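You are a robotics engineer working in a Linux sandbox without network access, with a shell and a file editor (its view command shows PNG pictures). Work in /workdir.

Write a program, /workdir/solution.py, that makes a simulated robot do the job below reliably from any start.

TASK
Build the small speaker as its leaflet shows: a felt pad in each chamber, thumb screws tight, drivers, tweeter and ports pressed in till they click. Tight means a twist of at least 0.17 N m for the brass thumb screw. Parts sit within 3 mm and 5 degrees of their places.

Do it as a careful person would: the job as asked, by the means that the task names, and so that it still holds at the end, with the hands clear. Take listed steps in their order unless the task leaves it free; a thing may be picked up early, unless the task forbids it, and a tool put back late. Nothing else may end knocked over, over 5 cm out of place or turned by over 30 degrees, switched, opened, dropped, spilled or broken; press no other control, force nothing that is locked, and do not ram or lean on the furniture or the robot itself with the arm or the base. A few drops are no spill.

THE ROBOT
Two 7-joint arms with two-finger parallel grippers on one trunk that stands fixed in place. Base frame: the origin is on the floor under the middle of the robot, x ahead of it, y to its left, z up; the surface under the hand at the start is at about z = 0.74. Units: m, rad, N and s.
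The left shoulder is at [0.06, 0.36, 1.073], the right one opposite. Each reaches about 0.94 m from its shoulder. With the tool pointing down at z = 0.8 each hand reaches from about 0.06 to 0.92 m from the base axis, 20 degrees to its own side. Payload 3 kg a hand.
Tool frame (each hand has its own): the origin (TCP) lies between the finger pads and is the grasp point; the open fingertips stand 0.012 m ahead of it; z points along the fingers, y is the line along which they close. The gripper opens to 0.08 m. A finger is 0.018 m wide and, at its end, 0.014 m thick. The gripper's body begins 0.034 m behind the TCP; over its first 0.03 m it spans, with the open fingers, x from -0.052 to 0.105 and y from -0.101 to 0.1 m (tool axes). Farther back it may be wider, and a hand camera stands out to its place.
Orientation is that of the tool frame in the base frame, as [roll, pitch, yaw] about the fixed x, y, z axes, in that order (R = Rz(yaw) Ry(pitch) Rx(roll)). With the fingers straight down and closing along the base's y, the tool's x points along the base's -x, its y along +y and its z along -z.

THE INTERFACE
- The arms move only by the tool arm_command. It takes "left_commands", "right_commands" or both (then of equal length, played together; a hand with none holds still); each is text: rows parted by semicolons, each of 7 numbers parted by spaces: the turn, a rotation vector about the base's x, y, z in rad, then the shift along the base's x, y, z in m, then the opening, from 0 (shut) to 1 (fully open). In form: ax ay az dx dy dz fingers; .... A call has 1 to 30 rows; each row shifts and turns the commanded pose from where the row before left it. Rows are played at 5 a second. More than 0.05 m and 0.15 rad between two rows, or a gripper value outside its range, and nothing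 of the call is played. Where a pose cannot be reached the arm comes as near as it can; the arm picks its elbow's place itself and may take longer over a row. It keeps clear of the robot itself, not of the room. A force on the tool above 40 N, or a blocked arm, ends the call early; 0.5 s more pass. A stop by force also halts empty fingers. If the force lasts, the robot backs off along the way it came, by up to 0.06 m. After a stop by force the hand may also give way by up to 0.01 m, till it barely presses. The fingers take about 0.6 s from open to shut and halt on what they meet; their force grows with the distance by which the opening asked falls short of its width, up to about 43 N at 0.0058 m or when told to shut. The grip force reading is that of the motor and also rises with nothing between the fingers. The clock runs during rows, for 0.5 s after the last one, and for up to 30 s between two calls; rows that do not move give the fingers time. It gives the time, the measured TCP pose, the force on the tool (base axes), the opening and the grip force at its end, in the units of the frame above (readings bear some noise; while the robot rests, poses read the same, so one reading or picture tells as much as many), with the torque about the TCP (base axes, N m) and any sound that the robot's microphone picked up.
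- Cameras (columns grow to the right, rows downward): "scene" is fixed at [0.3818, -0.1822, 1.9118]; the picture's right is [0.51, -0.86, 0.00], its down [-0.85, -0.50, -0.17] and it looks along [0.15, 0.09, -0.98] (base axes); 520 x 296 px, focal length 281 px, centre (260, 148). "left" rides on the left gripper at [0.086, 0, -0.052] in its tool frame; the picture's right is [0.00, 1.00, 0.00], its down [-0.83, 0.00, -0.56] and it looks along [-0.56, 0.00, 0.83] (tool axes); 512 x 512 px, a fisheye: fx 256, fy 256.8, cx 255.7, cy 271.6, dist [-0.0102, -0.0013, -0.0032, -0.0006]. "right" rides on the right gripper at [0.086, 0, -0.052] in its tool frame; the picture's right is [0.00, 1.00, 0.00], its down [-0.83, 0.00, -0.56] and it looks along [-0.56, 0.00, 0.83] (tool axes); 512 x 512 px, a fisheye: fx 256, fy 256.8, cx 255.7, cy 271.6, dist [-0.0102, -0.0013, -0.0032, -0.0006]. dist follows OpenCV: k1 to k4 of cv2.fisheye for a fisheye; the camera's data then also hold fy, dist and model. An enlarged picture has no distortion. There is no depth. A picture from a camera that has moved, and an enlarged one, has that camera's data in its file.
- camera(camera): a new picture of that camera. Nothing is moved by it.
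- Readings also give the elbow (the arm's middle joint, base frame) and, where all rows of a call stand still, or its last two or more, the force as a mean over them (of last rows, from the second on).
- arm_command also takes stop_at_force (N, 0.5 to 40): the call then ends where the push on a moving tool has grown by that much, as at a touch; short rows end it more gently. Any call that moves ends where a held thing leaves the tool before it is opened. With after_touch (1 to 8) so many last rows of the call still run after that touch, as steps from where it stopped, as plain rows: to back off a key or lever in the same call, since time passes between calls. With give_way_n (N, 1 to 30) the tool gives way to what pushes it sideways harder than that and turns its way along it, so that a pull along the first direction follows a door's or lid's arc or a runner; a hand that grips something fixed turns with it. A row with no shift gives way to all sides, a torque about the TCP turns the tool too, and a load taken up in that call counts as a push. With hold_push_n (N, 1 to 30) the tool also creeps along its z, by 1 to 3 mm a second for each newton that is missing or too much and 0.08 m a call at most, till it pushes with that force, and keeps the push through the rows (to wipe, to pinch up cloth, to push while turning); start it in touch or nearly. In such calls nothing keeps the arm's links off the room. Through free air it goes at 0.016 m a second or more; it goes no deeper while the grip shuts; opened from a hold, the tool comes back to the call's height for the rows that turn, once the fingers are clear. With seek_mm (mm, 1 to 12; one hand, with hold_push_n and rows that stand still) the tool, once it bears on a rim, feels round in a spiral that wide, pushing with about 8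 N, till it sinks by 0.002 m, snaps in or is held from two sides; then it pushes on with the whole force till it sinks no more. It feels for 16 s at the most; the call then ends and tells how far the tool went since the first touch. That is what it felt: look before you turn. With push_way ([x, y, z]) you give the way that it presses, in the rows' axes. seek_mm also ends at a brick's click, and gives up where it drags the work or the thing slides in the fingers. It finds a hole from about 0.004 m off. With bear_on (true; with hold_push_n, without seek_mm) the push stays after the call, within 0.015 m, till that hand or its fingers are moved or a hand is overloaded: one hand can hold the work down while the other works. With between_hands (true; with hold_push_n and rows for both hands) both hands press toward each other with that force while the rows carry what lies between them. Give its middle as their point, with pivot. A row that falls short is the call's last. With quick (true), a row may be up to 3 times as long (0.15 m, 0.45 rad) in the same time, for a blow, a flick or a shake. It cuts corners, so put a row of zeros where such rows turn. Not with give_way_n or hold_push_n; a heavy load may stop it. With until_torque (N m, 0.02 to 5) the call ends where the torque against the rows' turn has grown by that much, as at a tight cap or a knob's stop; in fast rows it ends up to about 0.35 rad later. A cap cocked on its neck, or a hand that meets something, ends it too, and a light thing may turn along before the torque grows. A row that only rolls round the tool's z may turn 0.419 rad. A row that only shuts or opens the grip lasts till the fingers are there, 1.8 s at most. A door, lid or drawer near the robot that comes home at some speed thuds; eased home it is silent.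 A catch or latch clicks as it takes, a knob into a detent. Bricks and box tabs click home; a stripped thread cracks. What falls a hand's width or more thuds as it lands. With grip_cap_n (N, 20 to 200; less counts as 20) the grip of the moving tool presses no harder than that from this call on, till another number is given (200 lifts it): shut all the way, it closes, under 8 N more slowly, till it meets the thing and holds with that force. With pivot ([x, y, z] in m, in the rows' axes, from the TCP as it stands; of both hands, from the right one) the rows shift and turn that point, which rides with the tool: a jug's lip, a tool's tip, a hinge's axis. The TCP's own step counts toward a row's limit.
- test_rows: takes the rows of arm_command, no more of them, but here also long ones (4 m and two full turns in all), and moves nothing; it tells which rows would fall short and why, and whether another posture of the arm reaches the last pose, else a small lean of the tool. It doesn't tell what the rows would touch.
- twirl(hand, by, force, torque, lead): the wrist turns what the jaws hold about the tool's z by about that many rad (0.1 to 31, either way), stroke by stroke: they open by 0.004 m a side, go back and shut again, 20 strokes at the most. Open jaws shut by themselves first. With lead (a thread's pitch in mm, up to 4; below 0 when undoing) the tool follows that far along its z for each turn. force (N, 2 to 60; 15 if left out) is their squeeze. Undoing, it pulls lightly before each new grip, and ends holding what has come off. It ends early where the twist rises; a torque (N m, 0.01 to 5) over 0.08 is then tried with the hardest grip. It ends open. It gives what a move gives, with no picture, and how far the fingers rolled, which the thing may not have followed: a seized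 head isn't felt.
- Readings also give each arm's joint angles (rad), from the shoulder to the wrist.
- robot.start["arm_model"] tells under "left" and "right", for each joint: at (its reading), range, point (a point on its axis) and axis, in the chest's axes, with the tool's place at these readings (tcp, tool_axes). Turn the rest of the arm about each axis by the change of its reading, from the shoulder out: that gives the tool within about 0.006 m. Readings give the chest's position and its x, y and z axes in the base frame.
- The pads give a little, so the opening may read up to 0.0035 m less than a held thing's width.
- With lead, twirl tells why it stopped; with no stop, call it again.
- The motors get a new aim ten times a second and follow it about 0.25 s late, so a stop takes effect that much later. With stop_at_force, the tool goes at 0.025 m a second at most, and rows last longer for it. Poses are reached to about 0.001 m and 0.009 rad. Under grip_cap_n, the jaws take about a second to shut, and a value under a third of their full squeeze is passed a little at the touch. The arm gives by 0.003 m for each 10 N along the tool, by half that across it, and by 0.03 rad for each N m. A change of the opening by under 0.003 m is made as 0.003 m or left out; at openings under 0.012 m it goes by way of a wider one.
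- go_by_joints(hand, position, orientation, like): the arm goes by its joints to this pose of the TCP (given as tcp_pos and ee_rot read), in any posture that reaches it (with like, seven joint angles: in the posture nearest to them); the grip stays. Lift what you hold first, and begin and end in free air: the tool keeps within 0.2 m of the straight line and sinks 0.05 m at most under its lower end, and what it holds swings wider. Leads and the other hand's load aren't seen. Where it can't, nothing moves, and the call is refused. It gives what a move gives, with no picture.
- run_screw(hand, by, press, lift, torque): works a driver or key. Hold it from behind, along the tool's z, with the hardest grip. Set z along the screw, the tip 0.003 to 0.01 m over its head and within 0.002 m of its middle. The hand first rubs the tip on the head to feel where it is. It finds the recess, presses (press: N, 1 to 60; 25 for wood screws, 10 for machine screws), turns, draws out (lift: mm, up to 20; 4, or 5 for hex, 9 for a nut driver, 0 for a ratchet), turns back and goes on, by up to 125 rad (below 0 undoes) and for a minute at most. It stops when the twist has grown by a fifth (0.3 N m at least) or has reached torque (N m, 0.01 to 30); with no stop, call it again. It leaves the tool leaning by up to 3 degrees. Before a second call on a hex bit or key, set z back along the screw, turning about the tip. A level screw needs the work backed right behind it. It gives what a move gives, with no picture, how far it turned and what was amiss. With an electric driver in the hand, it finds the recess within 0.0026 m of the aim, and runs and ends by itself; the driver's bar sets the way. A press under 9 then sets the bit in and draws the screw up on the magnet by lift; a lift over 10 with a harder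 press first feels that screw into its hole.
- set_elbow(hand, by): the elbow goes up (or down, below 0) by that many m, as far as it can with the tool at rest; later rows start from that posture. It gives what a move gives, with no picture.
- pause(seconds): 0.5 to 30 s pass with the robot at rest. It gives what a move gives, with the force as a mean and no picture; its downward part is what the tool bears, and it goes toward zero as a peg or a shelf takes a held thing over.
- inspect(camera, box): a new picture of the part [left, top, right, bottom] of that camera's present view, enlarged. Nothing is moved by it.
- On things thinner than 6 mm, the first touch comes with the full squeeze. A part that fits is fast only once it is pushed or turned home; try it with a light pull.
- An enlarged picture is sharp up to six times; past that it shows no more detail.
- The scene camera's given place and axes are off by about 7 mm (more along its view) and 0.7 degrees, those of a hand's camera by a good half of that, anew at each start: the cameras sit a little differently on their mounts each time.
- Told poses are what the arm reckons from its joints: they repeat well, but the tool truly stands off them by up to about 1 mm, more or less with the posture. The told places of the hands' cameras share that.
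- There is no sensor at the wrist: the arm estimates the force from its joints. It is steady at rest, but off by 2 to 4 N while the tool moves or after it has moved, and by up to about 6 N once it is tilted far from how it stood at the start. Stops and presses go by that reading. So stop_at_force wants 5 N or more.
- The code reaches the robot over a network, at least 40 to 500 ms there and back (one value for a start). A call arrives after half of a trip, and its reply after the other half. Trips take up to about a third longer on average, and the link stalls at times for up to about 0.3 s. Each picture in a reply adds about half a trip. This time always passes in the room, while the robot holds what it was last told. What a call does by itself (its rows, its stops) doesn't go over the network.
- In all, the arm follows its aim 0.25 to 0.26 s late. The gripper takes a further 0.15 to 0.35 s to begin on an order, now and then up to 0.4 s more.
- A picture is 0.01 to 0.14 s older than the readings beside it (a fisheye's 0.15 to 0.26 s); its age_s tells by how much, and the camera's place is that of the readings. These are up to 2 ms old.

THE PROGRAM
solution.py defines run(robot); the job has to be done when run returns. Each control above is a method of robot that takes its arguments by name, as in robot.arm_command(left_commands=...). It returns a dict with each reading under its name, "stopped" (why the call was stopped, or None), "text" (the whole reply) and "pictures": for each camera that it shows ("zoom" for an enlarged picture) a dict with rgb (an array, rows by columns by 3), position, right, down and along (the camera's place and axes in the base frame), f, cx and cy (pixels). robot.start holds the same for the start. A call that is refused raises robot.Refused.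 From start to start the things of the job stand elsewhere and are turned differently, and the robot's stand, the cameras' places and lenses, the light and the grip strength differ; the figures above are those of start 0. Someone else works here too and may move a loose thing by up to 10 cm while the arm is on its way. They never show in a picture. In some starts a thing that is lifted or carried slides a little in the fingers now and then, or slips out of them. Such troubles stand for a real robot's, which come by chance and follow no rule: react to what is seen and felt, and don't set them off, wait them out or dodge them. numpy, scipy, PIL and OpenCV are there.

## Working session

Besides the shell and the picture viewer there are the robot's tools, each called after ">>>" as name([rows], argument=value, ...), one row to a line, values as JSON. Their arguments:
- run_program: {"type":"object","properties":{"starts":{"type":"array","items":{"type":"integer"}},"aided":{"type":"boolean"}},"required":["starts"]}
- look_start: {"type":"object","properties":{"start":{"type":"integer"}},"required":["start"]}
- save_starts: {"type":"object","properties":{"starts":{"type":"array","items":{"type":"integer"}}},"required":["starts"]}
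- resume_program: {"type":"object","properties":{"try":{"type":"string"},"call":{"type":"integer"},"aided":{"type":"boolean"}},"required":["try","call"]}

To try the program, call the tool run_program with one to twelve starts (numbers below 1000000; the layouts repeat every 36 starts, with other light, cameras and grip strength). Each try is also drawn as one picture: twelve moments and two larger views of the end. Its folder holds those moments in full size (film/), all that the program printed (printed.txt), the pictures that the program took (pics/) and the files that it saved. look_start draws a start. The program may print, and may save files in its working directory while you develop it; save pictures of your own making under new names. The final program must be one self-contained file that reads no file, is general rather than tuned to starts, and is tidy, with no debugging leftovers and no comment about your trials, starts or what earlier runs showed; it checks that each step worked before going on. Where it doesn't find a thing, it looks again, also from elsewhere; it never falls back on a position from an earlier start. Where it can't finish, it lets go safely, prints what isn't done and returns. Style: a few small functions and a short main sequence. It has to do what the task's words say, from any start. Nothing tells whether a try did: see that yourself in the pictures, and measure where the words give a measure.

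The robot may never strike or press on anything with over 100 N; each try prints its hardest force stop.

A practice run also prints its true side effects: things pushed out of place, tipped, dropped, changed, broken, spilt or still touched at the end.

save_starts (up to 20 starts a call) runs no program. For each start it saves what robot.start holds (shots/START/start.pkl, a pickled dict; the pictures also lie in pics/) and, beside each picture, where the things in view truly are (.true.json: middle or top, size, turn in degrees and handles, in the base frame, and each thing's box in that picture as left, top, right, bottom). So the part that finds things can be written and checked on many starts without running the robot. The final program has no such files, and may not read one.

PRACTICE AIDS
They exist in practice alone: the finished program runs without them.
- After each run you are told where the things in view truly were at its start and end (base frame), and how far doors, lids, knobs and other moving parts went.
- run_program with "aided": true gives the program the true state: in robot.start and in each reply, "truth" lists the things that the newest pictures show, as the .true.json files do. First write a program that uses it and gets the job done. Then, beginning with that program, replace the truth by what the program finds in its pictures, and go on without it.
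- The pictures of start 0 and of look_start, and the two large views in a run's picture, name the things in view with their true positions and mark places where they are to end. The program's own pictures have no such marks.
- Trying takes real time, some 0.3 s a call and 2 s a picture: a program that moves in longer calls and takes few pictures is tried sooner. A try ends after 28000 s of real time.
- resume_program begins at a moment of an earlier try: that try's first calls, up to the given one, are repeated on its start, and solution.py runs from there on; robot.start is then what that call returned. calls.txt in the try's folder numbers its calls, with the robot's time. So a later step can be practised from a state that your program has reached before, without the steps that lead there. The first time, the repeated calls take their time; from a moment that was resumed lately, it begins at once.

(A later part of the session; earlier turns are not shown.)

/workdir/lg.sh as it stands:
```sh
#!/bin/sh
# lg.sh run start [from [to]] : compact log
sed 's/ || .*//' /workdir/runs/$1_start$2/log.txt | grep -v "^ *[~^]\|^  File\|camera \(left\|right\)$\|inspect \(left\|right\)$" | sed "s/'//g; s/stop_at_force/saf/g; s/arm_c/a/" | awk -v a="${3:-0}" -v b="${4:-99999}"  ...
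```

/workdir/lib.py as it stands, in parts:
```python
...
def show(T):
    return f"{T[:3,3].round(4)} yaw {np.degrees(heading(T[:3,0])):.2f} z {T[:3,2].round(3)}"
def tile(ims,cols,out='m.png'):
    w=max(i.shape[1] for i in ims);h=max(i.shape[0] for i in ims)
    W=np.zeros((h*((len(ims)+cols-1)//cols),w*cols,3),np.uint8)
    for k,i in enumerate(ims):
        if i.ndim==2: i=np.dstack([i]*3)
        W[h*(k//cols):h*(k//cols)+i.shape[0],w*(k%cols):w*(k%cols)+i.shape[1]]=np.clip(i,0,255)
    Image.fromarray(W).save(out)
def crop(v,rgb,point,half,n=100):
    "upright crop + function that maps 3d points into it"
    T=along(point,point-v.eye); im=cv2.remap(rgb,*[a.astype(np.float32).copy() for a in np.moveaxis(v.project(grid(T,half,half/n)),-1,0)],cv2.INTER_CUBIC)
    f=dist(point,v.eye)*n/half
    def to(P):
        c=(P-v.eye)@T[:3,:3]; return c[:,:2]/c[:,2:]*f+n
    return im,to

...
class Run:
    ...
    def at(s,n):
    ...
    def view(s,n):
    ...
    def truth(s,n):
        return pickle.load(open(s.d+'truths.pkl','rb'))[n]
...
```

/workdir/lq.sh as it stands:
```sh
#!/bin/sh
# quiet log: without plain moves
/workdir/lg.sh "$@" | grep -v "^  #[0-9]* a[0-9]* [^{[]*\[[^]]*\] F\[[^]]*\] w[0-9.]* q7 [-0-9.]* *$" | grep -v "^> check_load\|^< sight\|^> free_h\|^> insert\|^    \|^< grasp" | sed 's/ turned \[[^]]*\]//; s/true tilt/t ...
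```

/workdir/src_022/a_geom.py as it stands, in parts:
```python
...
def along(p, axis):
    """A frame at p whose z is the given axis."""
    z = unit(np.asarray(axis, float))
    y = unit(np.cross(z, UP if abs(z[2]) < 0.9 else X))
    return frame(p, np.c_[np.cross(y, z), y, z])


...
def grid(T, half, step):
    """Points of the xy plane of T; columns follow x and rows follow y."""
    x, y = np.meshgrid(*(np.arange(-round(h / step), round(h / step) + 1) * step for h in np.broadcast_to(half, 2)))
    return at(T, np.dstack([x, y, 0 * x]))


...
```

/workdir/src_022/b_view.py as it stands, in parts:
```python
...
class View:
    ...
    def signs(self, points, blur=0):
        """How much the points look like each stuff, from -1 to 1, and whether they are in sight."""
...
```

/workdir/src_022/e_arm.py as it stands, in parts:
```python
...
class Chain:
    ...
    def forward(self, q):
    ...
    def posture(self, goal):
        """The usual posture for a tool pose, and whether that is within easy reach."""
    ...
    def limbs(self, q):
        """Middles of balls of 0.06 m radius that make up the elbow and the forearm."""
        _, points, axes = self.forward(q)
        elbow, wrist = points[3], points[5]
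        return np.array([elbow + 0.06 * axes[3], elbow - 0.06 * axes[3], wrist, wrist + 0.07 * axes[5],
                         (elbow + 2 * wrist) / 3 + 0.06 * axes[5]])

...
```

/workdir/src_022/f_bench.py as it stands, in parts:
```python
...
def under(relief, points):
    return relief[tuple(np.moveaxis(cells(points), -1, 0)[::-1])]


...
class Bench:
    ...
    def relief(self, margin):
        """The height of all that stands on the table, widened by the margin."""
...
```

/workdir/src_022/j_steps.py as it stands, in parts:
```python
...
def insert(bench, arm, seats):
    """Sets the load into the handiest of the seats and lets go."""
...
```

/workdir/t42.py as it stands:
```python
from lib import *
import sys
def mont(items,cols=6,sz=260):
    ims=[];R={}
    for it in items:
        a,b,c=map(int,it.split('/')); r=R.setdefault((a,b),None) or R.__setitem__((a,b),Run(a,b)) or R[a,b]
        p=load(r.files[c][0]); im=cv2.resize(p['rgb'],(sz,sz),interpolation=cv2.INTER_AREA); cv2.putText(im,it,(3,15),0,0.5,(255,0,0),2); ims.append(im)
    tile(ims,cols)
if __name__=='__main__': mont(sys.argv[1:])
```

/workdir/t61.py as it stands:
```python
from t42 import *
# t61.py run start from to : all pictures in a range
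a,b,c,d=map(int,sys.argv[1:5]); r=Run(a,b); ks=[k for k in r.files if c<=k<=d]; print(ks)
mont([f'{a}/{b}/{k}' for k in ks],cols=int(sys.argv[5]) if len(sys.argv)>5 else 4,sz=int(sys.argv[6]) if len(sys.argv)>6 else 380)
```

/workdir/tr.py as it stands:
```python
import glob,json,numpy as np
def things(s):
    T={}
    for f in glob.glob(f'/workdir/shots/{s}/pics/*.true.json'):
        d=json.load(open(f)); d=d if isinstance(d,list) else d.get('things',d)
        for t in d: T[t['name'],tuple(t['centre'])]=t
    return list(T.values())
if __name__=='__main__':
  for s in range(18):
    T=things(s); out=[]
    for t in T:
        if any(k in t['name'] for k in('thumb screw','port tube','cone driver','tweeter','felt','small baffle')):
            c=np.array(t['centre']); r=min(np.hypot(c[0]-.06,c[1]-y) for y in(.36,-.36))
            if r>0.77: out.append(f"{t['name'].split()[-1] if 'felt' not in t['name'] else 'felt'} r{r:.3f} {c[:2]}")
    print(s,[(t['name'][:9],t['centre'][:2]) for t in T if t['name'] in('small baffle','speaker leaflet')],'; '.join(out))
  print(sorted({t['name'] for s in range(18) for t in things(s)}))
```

View /workdir/m.png

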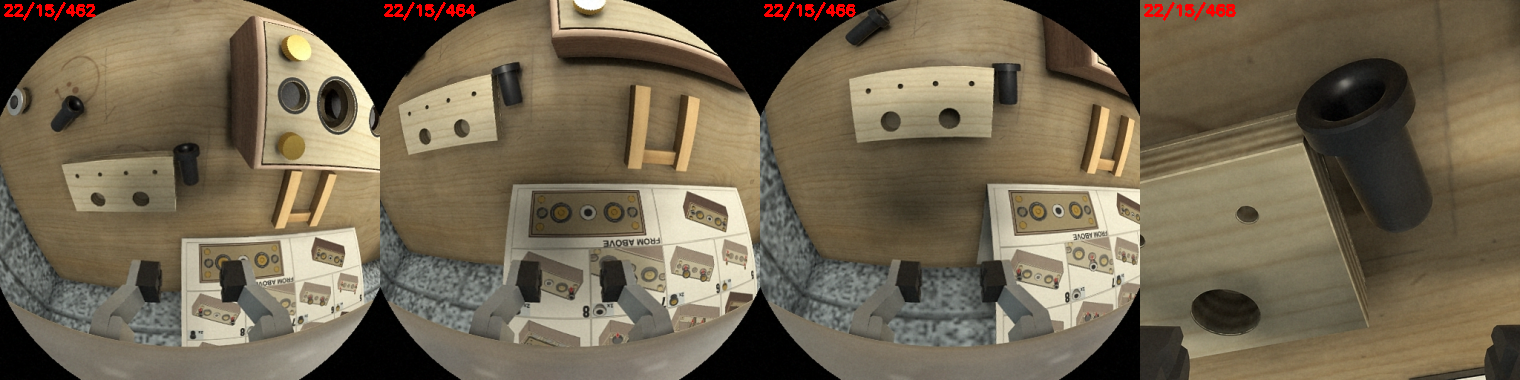

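```bash
cd /workdir && W=250 ./lq.sh 022 1 548 690 | head -50; python3 t61.py 22 1 566 590 4 380
```

```text
  #551 a11 t1864.7 R p[0.6212,0.1264,0.8625] F[-2.0,1.1,1.6] w0.0505 q7 0.597 {saf: 6} [stopped in row 9 (right hand): TOUCH]
  #552 a10 t1867.3 R p[0.6216,0.1269,0.8623] F[-3.7,-0.1,12.5] w0.0505 q7 0.597 {hold_push_n: 12} 
  #553 a10 t1869.8 R p[0.6212,0.1267,0.8614] F[-9.2,-5.4,23.1] w0.0507 q7 0.597 {hold_push_n: 22} [heard: snap]
< finished 0s True
> fetch ===== tweeter (1 to go) after call 553
< search 13s tweeter 0.95 [ 0.773 -0.443  0.766] t0 | 0.74 [0.844 0.376 0.766] t0 | 0.73 [0.86  0.26  0.766] t0 | 0.72 [0.756 0.299 0.766] t0 | 0.44 [0.718 0.57  0.765] t67 | 0.37 [0.714 0.482 0.765] t67
< search 3s tweeter 1.00 [ 0.775 -0.441  0.766] t0 | 0.32 [ 0.876 -0.415  0.765] t67 | 0.32 [ 0.876 -0.417  0.765] t67 | 0.00 [ 0.833 -0.231  0.766] t180 | 0.00 [ 0.833 -0.294  0.766] t180 | -1.99 [ 0.827 -0.241  0.791] t67
< locate 17s [ 0.7748 -0.4411  0.7665] yaw 0.0 tilt 0 [err [-1.2 -0.1  0.2] tt 0 yaw -174.0]
< plan 0s right final True w 0.046 lean 0 cam 135
  fit pick tweeter merit 0.93 moved [ 0.8 -0.4  0. ] [err [-0.5 -0.4  0.2] tt 0 yaw -174.0]
  #564 a10 t1907.5 R p[0.776,-0.4411,0.7678] F[-2.3,0.7,1.2] w0.0665 q7 0.705 {saf: 8} 
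  #567 a30 t1914.2 R p[0.7034,-0.2646,0.8936] F[-1.8,2.0,0.8] w0.0003 q7 0.745  [heard: thud,stopped in row 17 (right hand): the held thing left the tool]
!! insert: the tweeter slipped out
> fetch ===== tweeter (1 to go) after call 568
< search 2s tweeter 0.30 [ 0.742 -0.316  0.768] t80 | 0.15 [ 0.743 -0.322  0.763] t49 | 0.00 [ 0.836 -0.291  0.766] t180 | -0.00 [ 0.88  -0.253  0.791] t67 | -0.42 [ 0.834 -0.225  0.78 ] t0 | -0.48 [ 0.831 -0.222  0.791] t67
< search 1s tweeter 0.65 [0.799 0.558 0.766] t8 | 0.62 [0.716 0.484 0.765] t67 | 0.37 [0.716 0.487 0.759] t77 | -0.64 [0.791 0.498 0.743] t48 | -0.95 [0.793 0.498 0.732] t58
< locate 6s [0.799  0.5582 0.7655] yaw 106.8 tilt 8 [err [ 57.  870.6  -6.6] tt 66 yaw -122.0]
< plan 0s left final True w 0.046 lean 2 cam -119
  fit pick tweeter merit 0.85 moved [-1.5  1.5  0. ] [err [ 55.5 872.1  -6.6] tt 66 yaw -122.0]
  #585 a10 t1959.5 L p[0.7981,0.5577,0.7651] F[-0.2,0.7,2.1] w0.0656 q7 0.78 {saf: 8} 
  fit sight baffle merit 0.76 moved [ 0.4 -1.6 -0. ] [err [-0.1 -1.8 -0. ] tt 0 yaw 18.0]
< slide 3s merit 0.47 moved [-7.  -2.5  5.8] turned 9
< check_load 3s False held [-0.0015  0.0015 -0.0002] z [-0.179 -0.003 -0.984] [err [-189.7  416.5  111.6] tt 66 yaw -122.0]
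!! insert: the tweeter has shifted in the fingers
> lay_down 
  #592 a9 t1978.6 L p[0.6222,-0.1221,0.7659] F[-0.4,-0.3,5.4] w0.0428 q7 0.143 {saf: 6} 
> fetch ===== tweeter (1 to go) after call 594
< search 1s tweeter 0.78 [ 0.628 -0.129  0.766] t0
< locate 3s [ 0.6281 -0.1288  0.7665] yaw 0.0 tilt 0 [err [-112.9  185.2   -5.8] tt 66 yaw -122.0]
< plan 1s right final True w 0.046 lean 0 cam 180
  fit pick tweeter merit -0.28 moved [-3.   0.4  0. ] [err [-115.9  185.6   -5.8] tt 66 yaw -122.0]
!! fetch: the tweeter is no longer there
> fetch ===== tweeter (1 to go) after call 606
< search 1s tweeter 0.58 [ 0.629 -0.128  0.76 ] t4
< search 0s tweeter 
< search 2s tweeter 0.00 [0.603 0.4   0.794] t0 | 0.00 [0.631 0.402 0.792] t67 | -0.08 [0.683 0.159 0.871] t67 | -0.08 [0.697 0.387 0.792] t67 | -0.09 [0.673 0.149 0.846] t17 | -0.94 [0.65  0.379 0.792] t67
> survey 
< search 13s tweeter 0.65 [ 0.628 -0.127  0.766] t0 | 0.47 [0.714 0.483 0.763] t57 | 0.41 [0.719 0.569 0.765] t67 | 0.19 [ 0.74  -0.323  0.765] t67 | 0.19 [ 0.742 -0.322  0.765] t67 | 0.03 [0.42  0.051 0.865] t67
< search 1s tweeter 0.55 [ 0.629 -0.129  0.759] t4
> survey 
< search 12s tweeter 0.66 [ 0.629 -0.128  0.766] t0 | 0.45 [0.721 0.57  0.765] t67 | 0.33 [0.715 0.483 0.765] t67 | 0.19 [ 0.742 -0.321  0.765] t67 | 0.17 [ 0.74  -0.323  0.765] t67 | -0.09 [0.421 0.044 0.865] t67
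< search 1s tweeter 0.54 [ 0.629 -0.129  0.76 ] t6
< locate 44s [ 0.6287 -0.1286  0.7597] yaw -0.1 tilt 6 [err [-113.6  185.1  -12.5] tt 66 yaw -122.0]
< plan 1s right final True w 0.046 lean 6 cam 180
  fit pick tweeter merit 0.08 moved [-0.5 -0.4  0. ] [err [-114.   184.4  -12.5] tt 66 yaw -122.0]
!! fetch: the tweeter is no longer there
> fetch ===== tweeter (1 to go) after call 676
< search 1s tweeter 0.44 [ 0.629 -0.129  0.76 ] t4
[570, 572, 574, 577, 579, 581, 583, 589, 590]
```

View /workdir/m.png

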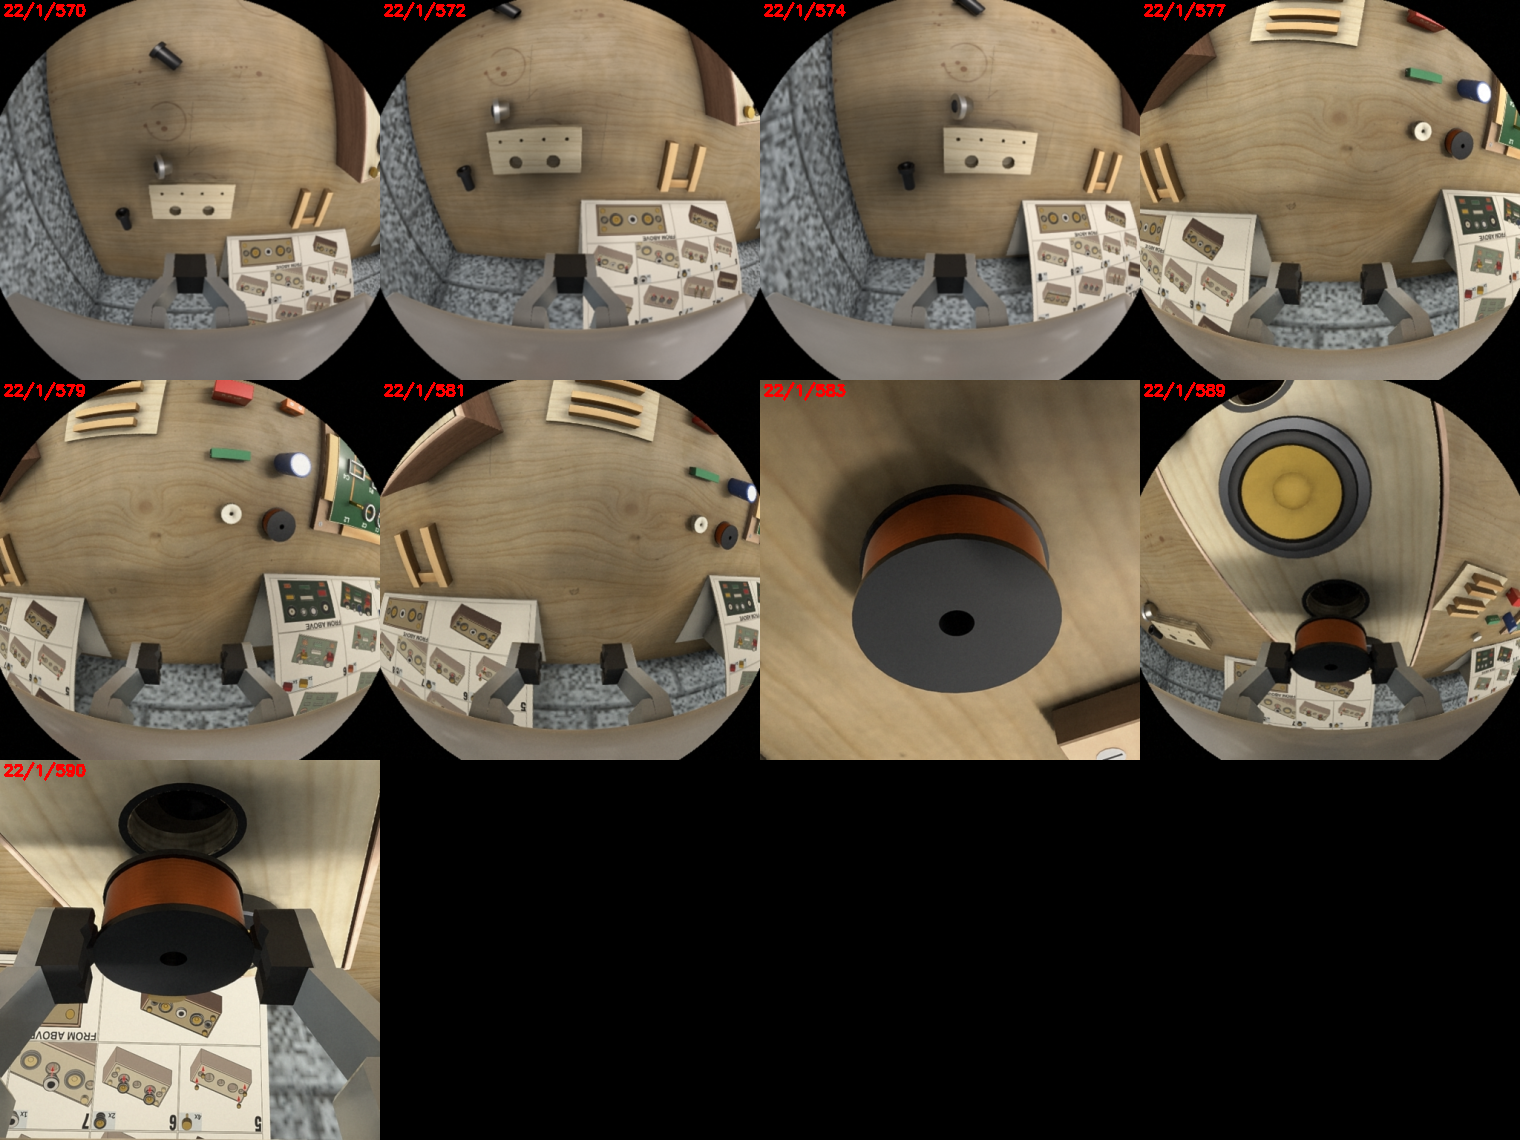

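```bash
cd /workdir && cat > t62.py <<'E'
from lib import *
r=Run(22,1); r.at(570); ims=[]
P=np.array([0.741,-0.314,0.76])
for n in (570,572,574):
    v=r.view(n); im,to=crop(v,v.rgb,P,0.045,n=150); ims.append(im)
for n in (570,572,574):
    v=r.view(n); T=along(P,P-v.eye); s,_=v.signs(grid(T,0.045,0.045/150)); ims.append(np.dstack([s['black'],s['grey'],s['brass']])*127+128)
tile(ims,3)
print([t for t in r.truth(572) if 'tweeter' in t['name']])
E
python3 t62.py; python3 - <<'E'
import sys; sys.path.insert(0,'/workdir')
from tr import *
import json,glob
for s in range(18):
    T=things(s); own=('felt','brace','screw','driver','tweeter','port t','baffle','cabinet')
    o=[t for t in T if any(k in t['name'] for k in own)]
    f=[t for t in T if t not in o]
    print(s,'own max y',[(t['name'][:6],t['centre'][1]) for t in sorted(o,key=lambda t:-t['centre'][1])[:1]],'non-felt',[(t['name'][:9],t['centre'][1]) for t in sorted(o,key=lambda t:-t['centre'][1]) if 'felt' not in t['name'] and 'brace' not in t['name'] and 'cab' not in t['name'] and 'baf' not in t['name']][:1],'other',[(t['name'][:14],t['centre'][:2]) for t in sorted(f,key=lambda t:t['centre'][1])[:2]])
E
grep -h "best_found leaflet" runs/022_*/log.txt | cut -c1-90 | awk 'NR%2==0'
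```

```text
[{'name': 'dome tweeter', 'centre': [0.741, -0.314, 0.759], 'size': [0.046, 0.046, 0.027], 'yaw': -122.0, 'tilt': 66, 'foot_top_z': [0.728, 0.79]}]
0 own max y [('felt p', 0.337)] non-felt [('cone driv', -0.022)] other []
1 own max y [('felt p', 0.384)] non-felt [('brass thu', -0.051)] other []
2 own max y [('felt p', 0.347)] non-felt [('brass thu', -0.135)] other []
3 own max y [('felt p', 0.407)] non-felt [('port tube', -0.017)] other []
4 own max y [('window', 0.326)] non-felt [('brass thu', -0.146)] other []
5 own max y [('felt p', 0.397)] non-felt [('brass thu', -0.138)] other []
6 own max y [('felt p', 0.433)] non-felt [('brass thu', -0.053)] other []
7 own max y [('felt p', 0.402)] non-felt [('port tube', -0.024)] other []
8 own max y [('felt p', 0.381)] non-felt [('brass thu', -0.009)] other []
9 own max y [('felt p', 0.361)] non-felt [('brass thu', -0.123)] other []
10 own max y [('window', 0.223)] non-felt [('brass thu', -0.151)] other []
11 own max y [('felt p', 0.417)] non-felt [('cone driv', -0.157)] other []
12 own max y [('felt p', 0.372)] non-felt [('cone driv', -0.03)] other []
13 own max y [('felt p', 0.359)] non-felt [('brass thu', -0.053)] other []
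14 own max y [('felt p', 0.404)] non-felt [('cone driv', -0.031)] other []
15 own max y [('felt p', 0.393)] non-felt [('brass thu', -0.012)] other []
16 own max y [('felt p', 0.329)] non-felt [('dome twee', 0.031)] other []
17 own max y [('felt p', 0.389)] non-felt [('cone driv', -0.11)] other []
> best_found leaflet [(0.78, '[0.8335 0.7236 0.7405] yaw 90.3 tilt 0'), (0.35, '[0.8097 0.
> best_found leaflet [(0.79, '[0.8848 0.7647 0.742 ] yaw 89.9 tilt 0'), (0.36, '[0.8663 0.
> best_found leaflet [(0.78, '[0.7856 0.6691 0.7427] yaw 90.0 tilt 0'), (0.25, '[0.7641 0.
> best_found leaflet [(0.74, '[0.7807 0.7695 0.7423] yaw 89.9 tilt 0'), (0.3, '[0.7629 0.5
> best_found leaflet [(0.79, '[0.7819 0.7682 0.74  ] yaw 90.4 tilt 0'), (0.32, '[0.7631 0.
> best_found leaflet [(0.83, '[0.78   0.7676 0.7404] yaw 90.1 tilt 0'), (0.3, '[0.7598 0.5
> best_found leaflet [(0.75, '[0.7793 0.7732 0.7394] yaw 90.3 tilt 0'), (0.37, '[0.7475 0.
> best_found leaflet [(0.72, '[0.7813 0.7193 0.7409] yaw 90.1 tilt 0'), (0.32, '[0.7622 0.
> best_found leaflet [(0.77, '[0.7829 0.7698 0.7398] yaw 90.2 tilt 0'), (0.33, '[0.7645 0.
> best_found leaflet [(0.75, '[0.7859 0.7689 0.7418] yaw 89.9 tilt 0'), (0.31, '[0.7674 0.
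> best_found leaflet [(0.83, '[0.7799 0.7684 0.7421] yaw 90.2 tilt 0'), (0.31, '[0.7598 0.
> best_found leaflet [(0.73, '[0.8305 0.7703 0.7424] yaw 90.1 tilt 0'), (0.35, '[0.8138 0.
```

View /workdir/m.png

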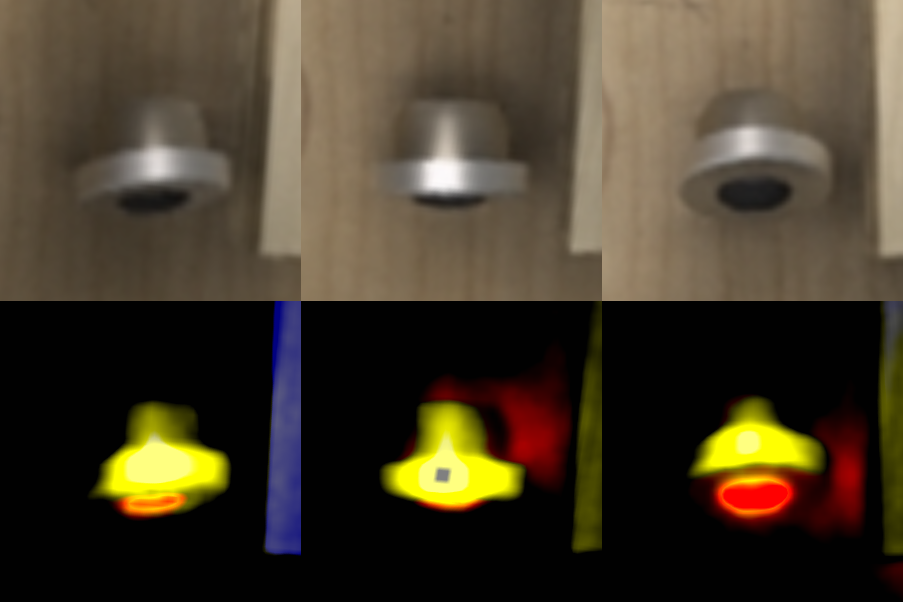

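```bash
cd /workdir && grep -n "forearm" runs/022_start14/log.txt | head -3 | cut -c1-600; awk '/> hand_over/{n++} 1' runs/022_start14/log.txt | grep -n "hand_over" | head; W=330 ./lg.sh 022 14 0 99999 | grep -n "leant" | head -2 | cut -c1-60
```

```text
345:  #222 arm_c3 t615.5 R p[0.4186,-0.0112,0.8971] F[0.0,-1.4,-0.5] w0.0252 q7 -1.269  ['the right forearm leant on something,up to 51 N','stopped in row 3 (right hand): the arm was blocked (forearm on something outside)'] || [-0.766, 0.768, 1.316, 2.658, 0.038, -0.07, -1.269] || rot[3.133, 0.789, -1.579] g0.1 M[0.29, -0.03, -0.16]
348:  #223 arm_c3 t616.5 R p[0.4175,-0.0196,0.9092] F[0.5,-1.0,-0.3] w0.0252 q7 -1.258  ['the right forearm leant on something,up to 68 N','stopped in row 3 (right hand): the arm was blocked (forearm on something outside)'] || [-0.845, 0.752, 1.377, 2.681, 0.031, -0.038, -1.258] || rot[3.135, 0.789, -1.578] g0.1 M[0.29, -0.02, 0.08]
350:  #224 arm_c2 t617.8 R p[0.4167,-0.019,0.913] F[1.0,-0.7,-0.4] w0.0252 q7 -1.248  ['the right forearm leant on something,up to 18 N','stopped in row 2 (right hand): the arm was blocked'] || [-0.853, 0.745, 1.393, 2.684, 0.033, -0.033, -1.248] || rot[3.133, 0.789, -1.581] g0.1 M[0.35, -0.11, -0.04]
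330:> hand_over 
346:!! hand_over: the right arm fell short
277:  #222 a3 t615.5 R p[0.4186,-0.0112,0.8971] F[0.0,-1.4,-
280:  #223 a3 t616.5 R p[0.4175,-0.0196,0.9092] F[0.5,-1.0,-
```

```bash
cd /workdir && grep -h "^!!" runs/022_*/log.txt | sed 's/left\|right//' | sort | uniq -c | sort -rn; for s in 1 11; do grep -B6 "no room" runs/022_start$s/log.txt | sed 's/ || rot.*//' | grep -v "camera\|fit " | cut -c1-220 | head -24; done
```

```text
     14 !! change_posture: the  arm has no room to turn
      6 !! plan: no hand gets to the felt pad
      5 !! plan: no hand gets to the thumb screw
      4 !! lay_down: the thumb screw slipped out
      4 !! insert: the thumb screw does not go into its seat
      4 !! fetch: the tweeter is no longer there
      4 !! fetch: the thumb screw is no longer there
      4 !! fetch: the felt pad is no longer there
      4 !! fetch: the driver is no longer there
      3 !! insert: the port does not go into its seat
      3 !! hand_over: the  arm fell short
      3 !! grasp: the grip on the thumb screw failed
      3 !! fetch: the thumb screw slipped out
      2 !! insert: the thumb screw slipped out
      2 !! hand_over: the thumb screw slipped out
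      2 !! grasp: the grip on the port failed
      2 !! fetch: the brace slipped out
      1 !! insert: the tweeter slipped out
      1 !! insert: the tweeter has shifted in the fingers
      1 !! insert: no hand gets to a seat for the tweeter
      1 !! grasp: the grip on the tweeter failed
      1 !! grasp: the grip on the driver failed
      1 !! fetch: the port is no longer there
  #284 arm_c2 t716.3 R p[0.4156,-0.2764,1.0837] F[-0.3,-3.1,-2.5] w0.0245 q7 0.229   || [-0.396, -0.239, 0.021, 2.653, 1.241, 1.761, 0.229]
> change_posture right [-0.396 -0.239  0.021  2.653  1.241  1.761  0.229]
  #285 arm_c2 t717.3 R p[0.4156,-0.2764,1.0837] F[-0.3,-3.1,-2.5] w0.0245 q7 0.229   || [-0.396, -0.239, 0.021, 2.653, 1.241, 1.761, 0.229]
  #286 go_by t718.1 R p[0.411,-0.2824,1.0829] F[0.1,-3.0,-0.5] w0.0245 q7 0.197   || [-0.403, -0.279, 0.021, 2.66, 1.197, 1.73, 0.197]
  #287 arm_c2 t719.1 R p[0.4111,-0.2823,1.0832] F[0.0,-2.9,-0.4] w0.0245 q7 0.197   || [-0.403, -0.279, 0.021, 2.66, 1.197, 1.73, 0.197]
> change_posture right [-0.403 -0.279  0.021  2.66   1.197  1.73   0.197]
!! change_posture: the right arm has no room to turn
> change_posture right [-0.403 -0.279  0.021  2.66   1.197  1.73   0.197]
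!! change_posture: the right arm has no room to turn
  #191 arm_c2 t538.8 R p[0.7037,-0.444,0.7554] F[0.1,-0.3,1.8] w0.0032 q7 0.052   || [-0.187, 0.785, 0.059, 1.778, -0.077, 0.578, 0.052]
< grasp 0s held [-0.0255 -0.0002  0.0045] z [-1.    -0.001  0.003]
  #192 arm_c2 t539.9 R p[0.7032,-0.4446,0.7856] F[-0.1,0.0,-2.2] w0.0032 q7 0.049   || [-0.19, 0.719, 0.063, 1.805, -0.072, 0.618, 0.049]
> hand_over 
  #193 arm_c8 t542.8 R p[0.7035,-0.4356,1.0057] F[0.9,-0.3,-0.6] w0.0032 q7 0.037   || [-0.19, 0.36, 0.08, 1.756, -0.033, 1.026, 0.037]
> change_posture right [-0.19   0.36   0.08   1.756 -0.033  1.026  0.037]
!! change_posture: the right arm has no room to turn
--
< grasp 0s held [-0.0005  0.0009  0.0015] z [-0.004  0.003 -1.   ]
  #222 arm_c2 t606.5 R p[0.6597,-0.2223,0.856] F[-0.1,-0.3,-0.3] w0.0253 q7 -2.166   || [-0.386, 0.609, 0.494, 1.97, 0.792, 0.763, -2.166]
  #223 arm_c3 t607.8 R p[0.6584,-0.2783,0.8697] F[-1.6,-1.1,-0.6] w0.0253 q7 -2.194   || [-0.461, 0.567, 0.461, 1.972, 0.757, 0.857, -2.194]
  #224 arm_c3 t609.1 R p[0.6591,-0.3074,0.8982] F[-0.8,-1.5,-0.3] w0.0253 q7 -2.182   || [-0.503, 0.511, 0.447, 1.963, 0.735, 0.939, -2.182]
  #225 arm_c2 t610.3 R p[0.6589,-0.3047,0.9179] F[-0.2,-2.0,-0.7] w0.0253 q7 -2.157   || [-0.506, 0.473, 0.452, 1.967, 0.737, 0.967, -2.157]
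> change_posture right [-0.506  0.473  0.452  1.967  0.737  0.967 -2.157]
!! change_posture: the right arm has no room to turn
--
< grasp 0s held [-0.0007  0.0003  0.0012] z [-0.    -0.002 -1.   ]
  #316 arm_c2 t1113.3 R p[0.6591,-0.2224,0.856] F[-1.4,-0.9,0.9] w0.0253 q7 -2.185   || [-0.321, 0.593, 0.422, 1.96, 0.826, 0.796, -2.185]
  #317 arm_c3 t1114.7 R p[0.6595,-0.2791,0.8707] F[-1.7,-1.9,0.6] w0.0253 q7 -2.21   || [-0.396, 0.559, 0.387, 1.955, 0.787, 0.895, -2.21]
  #318 arm_c3 t1115.9 R p[0.6593,-0.3077,0.8979] F[-1.8,-1.2,0.5] w0.0253 q7 -2.197   || [-0.435, 0.506, 0.37, 1.95, 0.763, 0.974, -2.197]
  #319 arm_c2 t1117.2 R p[0.6594,-0.3042,0.9197] F[-0.5,-1.5,-0.8] w0.0253 q7 -2.173   || [-0.438, 0.461, 0.377, 1.957, 0.764, 0.997, -2.173]
> change_posture right [-0.438  0.461  0.377  1.957  0.764  0.997 -2.173]
!! change_posture: the right arm has no room to turn
```

```bash
cd /workdir && sed -n 322,352p runs/022_start14/log.txt | sed 's/ || rot.*//' | cut -c1-250; cat > t63.py <<'E'
from lib import *
r=Run(22,14); b=r.at(220); arm=b.arms[1]; print(show(b.cabinet), b.low, [show(T) for T,_ in b.blocks])
for q in ([-0.766, 0.768, 1.316, 2.658, 0.038, -0.07, -1.269],[-0.845, 0.752, 1.377, 2.681, 0.031, -0.038, -1.258]):
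    q=np.array(q); T,P,A=arm.chain.forward(q); print(P.round(3),A.round(2)); print(arm.chain.limbs(q).round(3), under(b.relief(0),arm.chain.limbs(q)))
    print(arm.chain.posture(T))
print(arm.chain.low,arm.chain.high, r.st['start']['arm_model']['right']['range'])
E
python3 t63.py
```

```text
  #207 arm_c3 t586.3 R p[0.4588,-0.198,0.8053] F[0.2,-0.6,-1.4] w0.0248 q7 -2.257   || [-0.457, 0.36, 0.717, 2.573, -0.696, 0.372, -2.257]
  #208 inspect right
  fit pick thumb screw merit 0.94 moved [-1.5 -0.8  0. ] turned [0. 0. 0.] [err [-2.4 -1.6  0. ] true tilt 90 yaw 90.0]
  #209 arm_c2 t587.8 R p[0.4572,-0.1991,0.7798] F[0.1,-0.2,0.0] w0.0248 q7 -2.168   || [-0.368, 0.433, 0.604, 2.545, -0.815, 0.337, -2.168]
  #210 arm_c10 t590.3 R p[0.4571,-0.1989,0.7551] F[0.5,-0.9,0.2] w0.0248 q7 -2.087 {'stop_at_force': 8}  || [-0.288, 0.504, 0.504, 2.506, -0.918, 0.3, -2.087]
  #211 arm_c2 t591.7 R p[0.4571,-0.199,0.7552] F[0.5,-1.0,0.1] w0.0029 q7 -2.087   || [-0.288, 0.504, 0.504, 2.506, -0.918, 0.3, -2.087]
< grasp 0s held [-0.0275  0.0006  0.0043] z [-1.     0.002  0.002]
  #212 arm_c2 t592.7 R p[0.4577,-0.1989,0.7857] F[2.2,-0.5,-0.8] w0.0029 q7 -2.187   || [-0.389, 0.417, 0.628, 2.552, -0.789, 0.344, -2.187]
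> hand_over 
  #213 arm_c24 t598.4 R p[0.4209,0.0571,0.8564] F[-0.9,-1.5,-2.3] w0.0029 q7 -1.288   || [-0.4, 0.853, 1.11, 2.492, 0.106, -0.185, -1.288]
> check_load 
  #214 inspect right
  fit check_load thumb screw merit 0.25 moved [-2.  -0.8 -0.8] turned [ 0.  0. -0.] [err [-2.6  0.4  0.8] true tilt 45 yaw -62.0]
  fit check_load thumb screw merit 0.28 moved [-1.1  1.6 -2.6] turned [ 0.  0. -0.] [err [-1.6  7.   3.2] true tilt 45 yaw -62.0]
< check_load 0s False held [-0.0275  0.0006  0.0043] z [-1.     0.002  0.002] [err [-0.5  1.2  1.6] true tilt 45 yaw -62.0]
  #215 arm_c25 t605.0 L p[0.4206,0.1222,0.9156] F[2.7,-1.5,-1.1] w0.0421 q7 -2.33   || [0.709, -0.072, -0.281, 2.674, 1.374, 0.695, -2.33]
  #216 arm_c3 t606.2 L p[0.4203,0.094,0.8867] F[1.3,-1.5,1.1] w0.0421 q7 -2.423   || [0.744, 0.051, -0.241, 2.616, 1.527, 0.679, -2.423]
  #217 arm_c8 t608.4 L p[0.4206,0.08,0.8729] F[1.0,-1.2,1.1] w0.0421 q7 -2.461 {'stop_at_force': 8}  || [0.756, 0.11, -0.22, 2.583, 1.593, 0.674, -2.461]
  #218 arm_c1 t609.2 R p[0.421,0.0574,0.8565] F[-1.2,-1.1,-0.8] w0.0032 q7 -1.286   || [-0.396, 0.85, 1.108, 2.491, 0.106, -0.183, -1.286]
  #219 arm_c2 t611.0 L p[0.4206,0.0801,0.8729] F[1.7,-1.2,1.1] w0.0205 q7 -2.461   || [0.756, 0.11, -0.22, 2.583, 1.592, 0.674, -2.461]
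< grasp 0s held [-0.0005 -0.      0.0004] z [ 0.003 -0.    -1.   ]
  #220 arm_c2 t612.3 R p[0.4209,0.0573,0.8565] F[-1.1,-1.0,-0.5] w0.0252 q7 -1.286   || [-0.396, 0.85, 1.108, 2.491, 0.106, -0.183, -1.286]
  #221 arm_c3 t613.5 R p[0.4212,0.0012,0.8707] F[-0.1,-0.6,1.0] w0.0252 q7 -1.306   || [-0.641, 0.817, 1.208, 2.615, 0.047, -0.129, -1.306]
  #222 arm_c3 t615.5 R p[0.4186,-0.0112,0.8971] F[0.0,-1.4,-0.5] w0.0252 q7 -1.269  ['the right forearm leant on something,up to 51 N','stopped in row 3 (right hand): the arm was blocked (forearm on something outside)'] || [-0.766, 0.768, 1.316, 2.65
!! hand_over: the right arm fell short
> free_hands 
  #223 arm_c3 t616.5 R p[0.4175,-0.0196,0.9092] F[0.5,-1.0,-0.3] w0.0252 q7 -1.258  ['the right forearm leant on something,up to 68 N','stopped in row 3 (right hand): the arm was blocked (forearm on something outside)'] || [-0.845, 0.752, 1.377, 2.68
> lay_down 
  #224 arm_c2 t617.8 R p[0.4167,-0.019,0.913] F[1.0,-0.7,-0.4] w0.0252 q7 -1.248  ['the right forearm leant on something,up to 18 N','stopped in row 2 (right hand): the arm was blocked'] || [-0.853, 0.745, 1.393, 2.684, 0.033, -0.033, -1.248]
> change_posture right [-0.853  0.745  1.393  2.684  0.033 -0.033 -1.248]
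!! change_posture: the right arm has no room to turn
[0.5909 0.0644 0.8404] yaw 86.87 z [-0. -0.  1.] [ 0.212 -0.558] ['[0.7474 0.0384 0.7628] yaw 90.16 z [0.001 0.001 1.   ]', '[0.5622 0.3184 0.767 ] yaw 74.89 z [0. 0. 1.]', '[ 0.7176 -0.2605  0.7659] yaw 90.58 z [-0.001  0.003  1.   ]']
[[ 0.06  -0.36   1.073]
 [ 0.06  -0.36   1.073]
 [ 0.218 -0.512  1.3  ]
 [ 0.285 -0.465  1.286]
 [ 0.335 -0.176  1.025]
 [ 0.335 -0.176  1.025]
 [ 0.419 -0.082  0.967]] [[ 0.    0.    1.  ]
 [ 0.69  0.72  0.  ]
 [ 0.5  -0.48  0.72]
 [-0.33  0.66  0.67]
 [-0.07  0.69 -0.72]
 [-0.29  0.67  0.68]
 [-0.    0.71 -0.71]]
[[ 0.265 -0.425  1.326]
 [ 0.304 -0.505  1.245]
 [ 0.335 -0.176  1.025]
 [ 0.315 -0.129  1.072]
 [ 0.301 -0.232  1.152]] [0.74 0.74 0.74 0.74 0.74]
(array([ 0.594 ,  0.1224,  0.0991,  2.4913,  1.6245,  0.5702, -2.3422]), np.True_)
[[ 0.06  -0.36   1.073]
 [ 0.06  -0.36   1.073]
 [ 0.204 -0.522  1.304]
 [ 0.272 -0.477  1.293]
 [ 0.335 -0.186  1.036]
 [ 0.335 -0.186  1.036]
 [ 0.418 -0.091  0.979]] [[ 0.    0.    1.  ]
 [ 0.75  0.66  0.  ]
 [ 0.45 -0.51  0.73]
 [-0.33  0.66  0.67]
 [-0.04  0.7  -0.71]
 [-0.3   0.67  0.68]
 [-0.    0.71 -0.71]]
[[ 0.252 -0.437  1.333]
 [ 0.292 -0.516  1.253]
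 [ 0.335 -0.186  1.036]
 [ 0.314 -0.139  1.084]
 [ 0.296 -0.242  1.162]] [0.74 0.74 0.74 0.74 0.74]
(array([ 0.5862,  0.0741,  0.0891,  2.5196,  1.5843,  0.5827, -2.3084]), np.True_)
[-2.7423 -1.6079 -2.7423  0.65   -2.7423 -0.456  -3.2477] [2.7423 1.6079 2.7423 2.9169 2.7423 3.0041 1.6769] [[-2.86234, 2.86234], [-1.72788, 1.72788], [-2.86234, 2.86234], [0.10472, 3.03687], [-2.86234, 2.86234], [-0.57596, 3.12414], [-3.64774, 2.07694]]
```

```bash
cd /workdir && W=220 ./lq.sh 022 0 552 570 | head -14; echo; W=300 ./lg.sh 022 17 548 554 | head -14; echo; grep -h "fit sight baffle" runs/022_start2/log.txt | awk '{print $5}' | tr '\n' ' '; echo;  grep -h "fit sight baffle" runs/022_start17/log.txt | awk '{print $5}' | tr '\n' ' '; echo; grep -h "fit sight baffle" runs/022_start12/log.txt | awk '{print $5}' | tr '\n' ' '; W=200 ./lg.sh 022 2 500 720 | grep -B0 "sight\|finished\|fetch" | cut -c1-170 | head -50
```

```text
< search 4s tweeter 1.00 [ 0.899 -0.338  0.766] t0 | -0.12 [ 0.836 -0.234  0.779] t100 | -0.35 [ 0.789 -0.345  0.779] t0 | -0.35 [ 0.785 -0.35   0.79 ] t67 | -0.35 [ 0.788 -0.278  0.779] t0 | -0.41 [ 0.792 -0.275  0.79 ]
< locate 19s [ 0.899  -0.3377  0.7665] yaw 0.0 tilt 0 [err [ 0.  -1.7  0.2] tt 0 yaw 17.0]
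< plan 0s right final True w 0.046 lean 20 cam 0
  fit pick tweeter merit 0.91 moved [0.  1.1 0. ] [err [ 0.  -0.6  0.2] tt 0 yaw 17.0]
  #563 a10 t2450.0 R p[0.8962,-0.3364,0.7656] F[0.3,-2.0,0.4] w0.0655 q7 -3.028 {saf: 8} 
!! insert: no hand gets to a seat for the tweeter
> lay_down 
  #568 a9 t2464.4 R p[0.4194,-0.0388,0.7659] F[0.6,-1.2,1.9] w0.0445 q7 0.298 {saf: 6} [stopped in row 9 (right hand): TOUCH]
> fetch ===== tweeter (1 to go) after call 570

  #548 a1 t2075.0 R p[0.4399,-0.286,0.8562] F[1.8,-1.6,-0.5] w0.0225 q7 -2.616  
  #549 a2 t2076.6 L p[0.4392,-0.2567,0.8823] F[0.2,3.5,-0.2] w0.0321 q7 -1.627  
< grasp 0s held [0.0011 0.0006 0.0031] z [-0.001  0.003 -1.   ]
  #550 a2 t2078.2 R p[0.4399,-0.286,0.8562] F[1.7,-1.6,-0.4] w0.0444 q7 -2.616  
  #551 a3 t2079.6 R p[0.4394,-0.3439,0.8715] F[2.6,-3.6,1.8] w0.0444 q7 -2.606  
  #552 a3 t2080.7 R p[0.439,-0.3523,0.8804] F[4.6,-3.6,1.1] w0.0444 q7 -2.59  [the right wrist leant on something,up to 44 N,stopped in row 3 (right hand): the arm was blocked]
!! hand_over: the right arm fell short
> free_hands 
  #553 a3 t2081.8 R p[0.4361,-0.3518,0.883] F[3.3,-2.3,4.4] w0.0444 q7 -2.585  [the right wrist leant on something,up to 20 N,stopped in row 2 (right hand): the arm was blocked (hand on something outside)]
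> lay_down 
  #554 a26 t2088.2 R p[0.3201,-0.3996,1.2996] F[1.3,-2.1,0.2] w0.0444 q7 -0.492  

1.00 0.91 0.98 0.90 1.00 0.91 0.98 0.91 1.00 0.84 0.86 0.85 0.82 0.77 0.53 0.54 0.55 0.55 0.55 0.50 0.55 0.62 0.75 0.67 0.91 0.68 0.99 0.61 0.98 0.79 
1.00 0.91 1.00 0.92 0.99 0.89 0.96 0.91 0.99 0.85 0.94 0.85 1.00 0.82 0.72 0.85 0.71 0.76 0.60 0.78 0.74 0.83 
0.99 0.92 1.00 1.00 0.91 0.95 0.98 0.94 0.71 0.65 0.78 0.62 0.94 0.89 0.94 0.92 1.00 0.91 0.99 0.86 0.92 0.82 0.85 0.76 0.75 0.84 0.68 0.92 0.79 < finished 0s True
> fetch ===== port (2 to go) after call 501
--
  fit sight baffle merit 0.53 moved [ 2.4 -1.  -0.1] turned [0.  0.  0.3] [err [ 1.9 -1.  -0.1] true tilt 0 yaw -20.0]
--
< sight 3s False [0.4365 0.0536 0.8385] yaw 159.9 tilt 0 [err [ 1.5 -1.4 -1.5] true tilt 0 yaw -20.0]
--
  fit sight baffle merit 0.54 moved [0.4 0.6 0. ] turned [0. 0. 0.] [err [ 1.9 -0.8  0. ] true tilt 0 yaw -20.0]
--
< sight 4s False [0.4366 0.0537 0.8386] yaw 159.9 tilt 0 [err [ 1.6 -1.3 -1.4] true tilt 0 yaw -20.0]
--
  fit sight baffle merit 0.55 moved [0.5 0.3 0.1] turned [0. 0. 0.] [err [ 2.  -1.   0.1] true tilt 0 yaw -20.0]
< sight 0s True [0.437  0.054  0.8401] yaw 159.9 tilt 0 [err [ 2.  -1.   0.1] true tilt 0 yaw -20.0]
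--
  fit sight baffle merit 0.55 moved [-0.3  0.   0.1] turned [ 0.  0. -0.] [err [ 1.7 -1.   0.1] true tilt 0 yaw -20.0]
< sight 0s True [0.4367 0.054  0.8401] yaw 159.9 tilt 0 [err [ 1.7 -1.   0.1] true tilt 0 yaw -20.0]
--
> fetch ===== port (2 to go) after call 552
--
> fetch ===== port (2 to go) after call 593
--
!! fetch: the port is no longer there
--
> fetch ===== port (2 to go) after call 602
--
  fit sight baffle merit 0.55 moved [ 0.3 -0.1 -0.1] turned [ 0.   0.  -0.1] [err [ 2.  -1.  -0.1] true tilt 0 yaw -20.0]
< sight 0s True [0.437  0.054  0.8399] yaw 159.8 tilt 0 [err [ 2.  -1.  -0.1] true tilt 0 yaw -20.0]
--
  fit sight baffle merit 0.50 moved [-0.2 -0.3 -0.3] turned [ 0.   0.  -0.1] [err [ 1.8 -0.4 -0.3] true tilt 0 yaw -20.0]
--
< sight 3s False [0.4361 0.0533 0.8385] yaw 159.8 tilt 0 [err [ 1.1 -0.7 -1.5] true tilt 0 yaw -20.0]
--
  fit sight baffle merit 0.55 moved [ 0.7  0.3 -0. ] turned [0. 0. 0.] [err [ 1.8 -0.3 -0. ] true tilt 0 yaw -20.0]
< sight 0s True [0.4368 0.0537 0.84  ] yaw 159.8 tilt 0 [err [ 1.8 -0.3 -0. ] true tilt 0 yaw -20.0]
--
> finished [-0.1275  0.      0.008 ]
--
  fit sight baffle merit 0.62 moved [-0.3  0.9 -0.1] turned [0.  0.  0.2] [err [ 1.5 -0.5 -0.1] true tilt 0 yaw -20.0]
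< sight 0s True [0.4365 0.0545 0.8399] yaw 160.0 tilt 0 [err [ 1.5 -0.5 -0.1] true tilt 0 yaw -20.0]
--
< finished 0s True
> fetch ===== port (1 to go) after call 651
--
  fit sight baffle merit 0.75 moved [-0.4 -1.8 -1. ] turned [ 0.  -0.   0.1] [err [ 1.1 -2.2 -1. ] true tilt 0 yaw -20.0]
< sight 0s True [0.4361 0.0528 0.839 ] yaw 160.1 tilt 0 [err [ 1.1 -2.2 -1. ] true tilt 0 yaw -20.0]
--
  fit sight baffle merit 0.67 moved [2.  0.2 3.8] turned [-0.1  0.  -0.1] [err [ 3.  -2.1  3.8] true tilt 0 yaw -20.0]
< sight 0s True [0.438  0.0529 0.8438] yaw 160.0 tilt 0 [err [ 3.  -2.1  3.8] true tilt 0 yaw -20.0]
--
  fit sight baffle merit 0.91 moved [-2.2 -0.1 -0.9] turned [ 0.  -0.   0.1] [err [ 0.9 -2.2 -0.9] true tilt 0 yaw -20.0]
```

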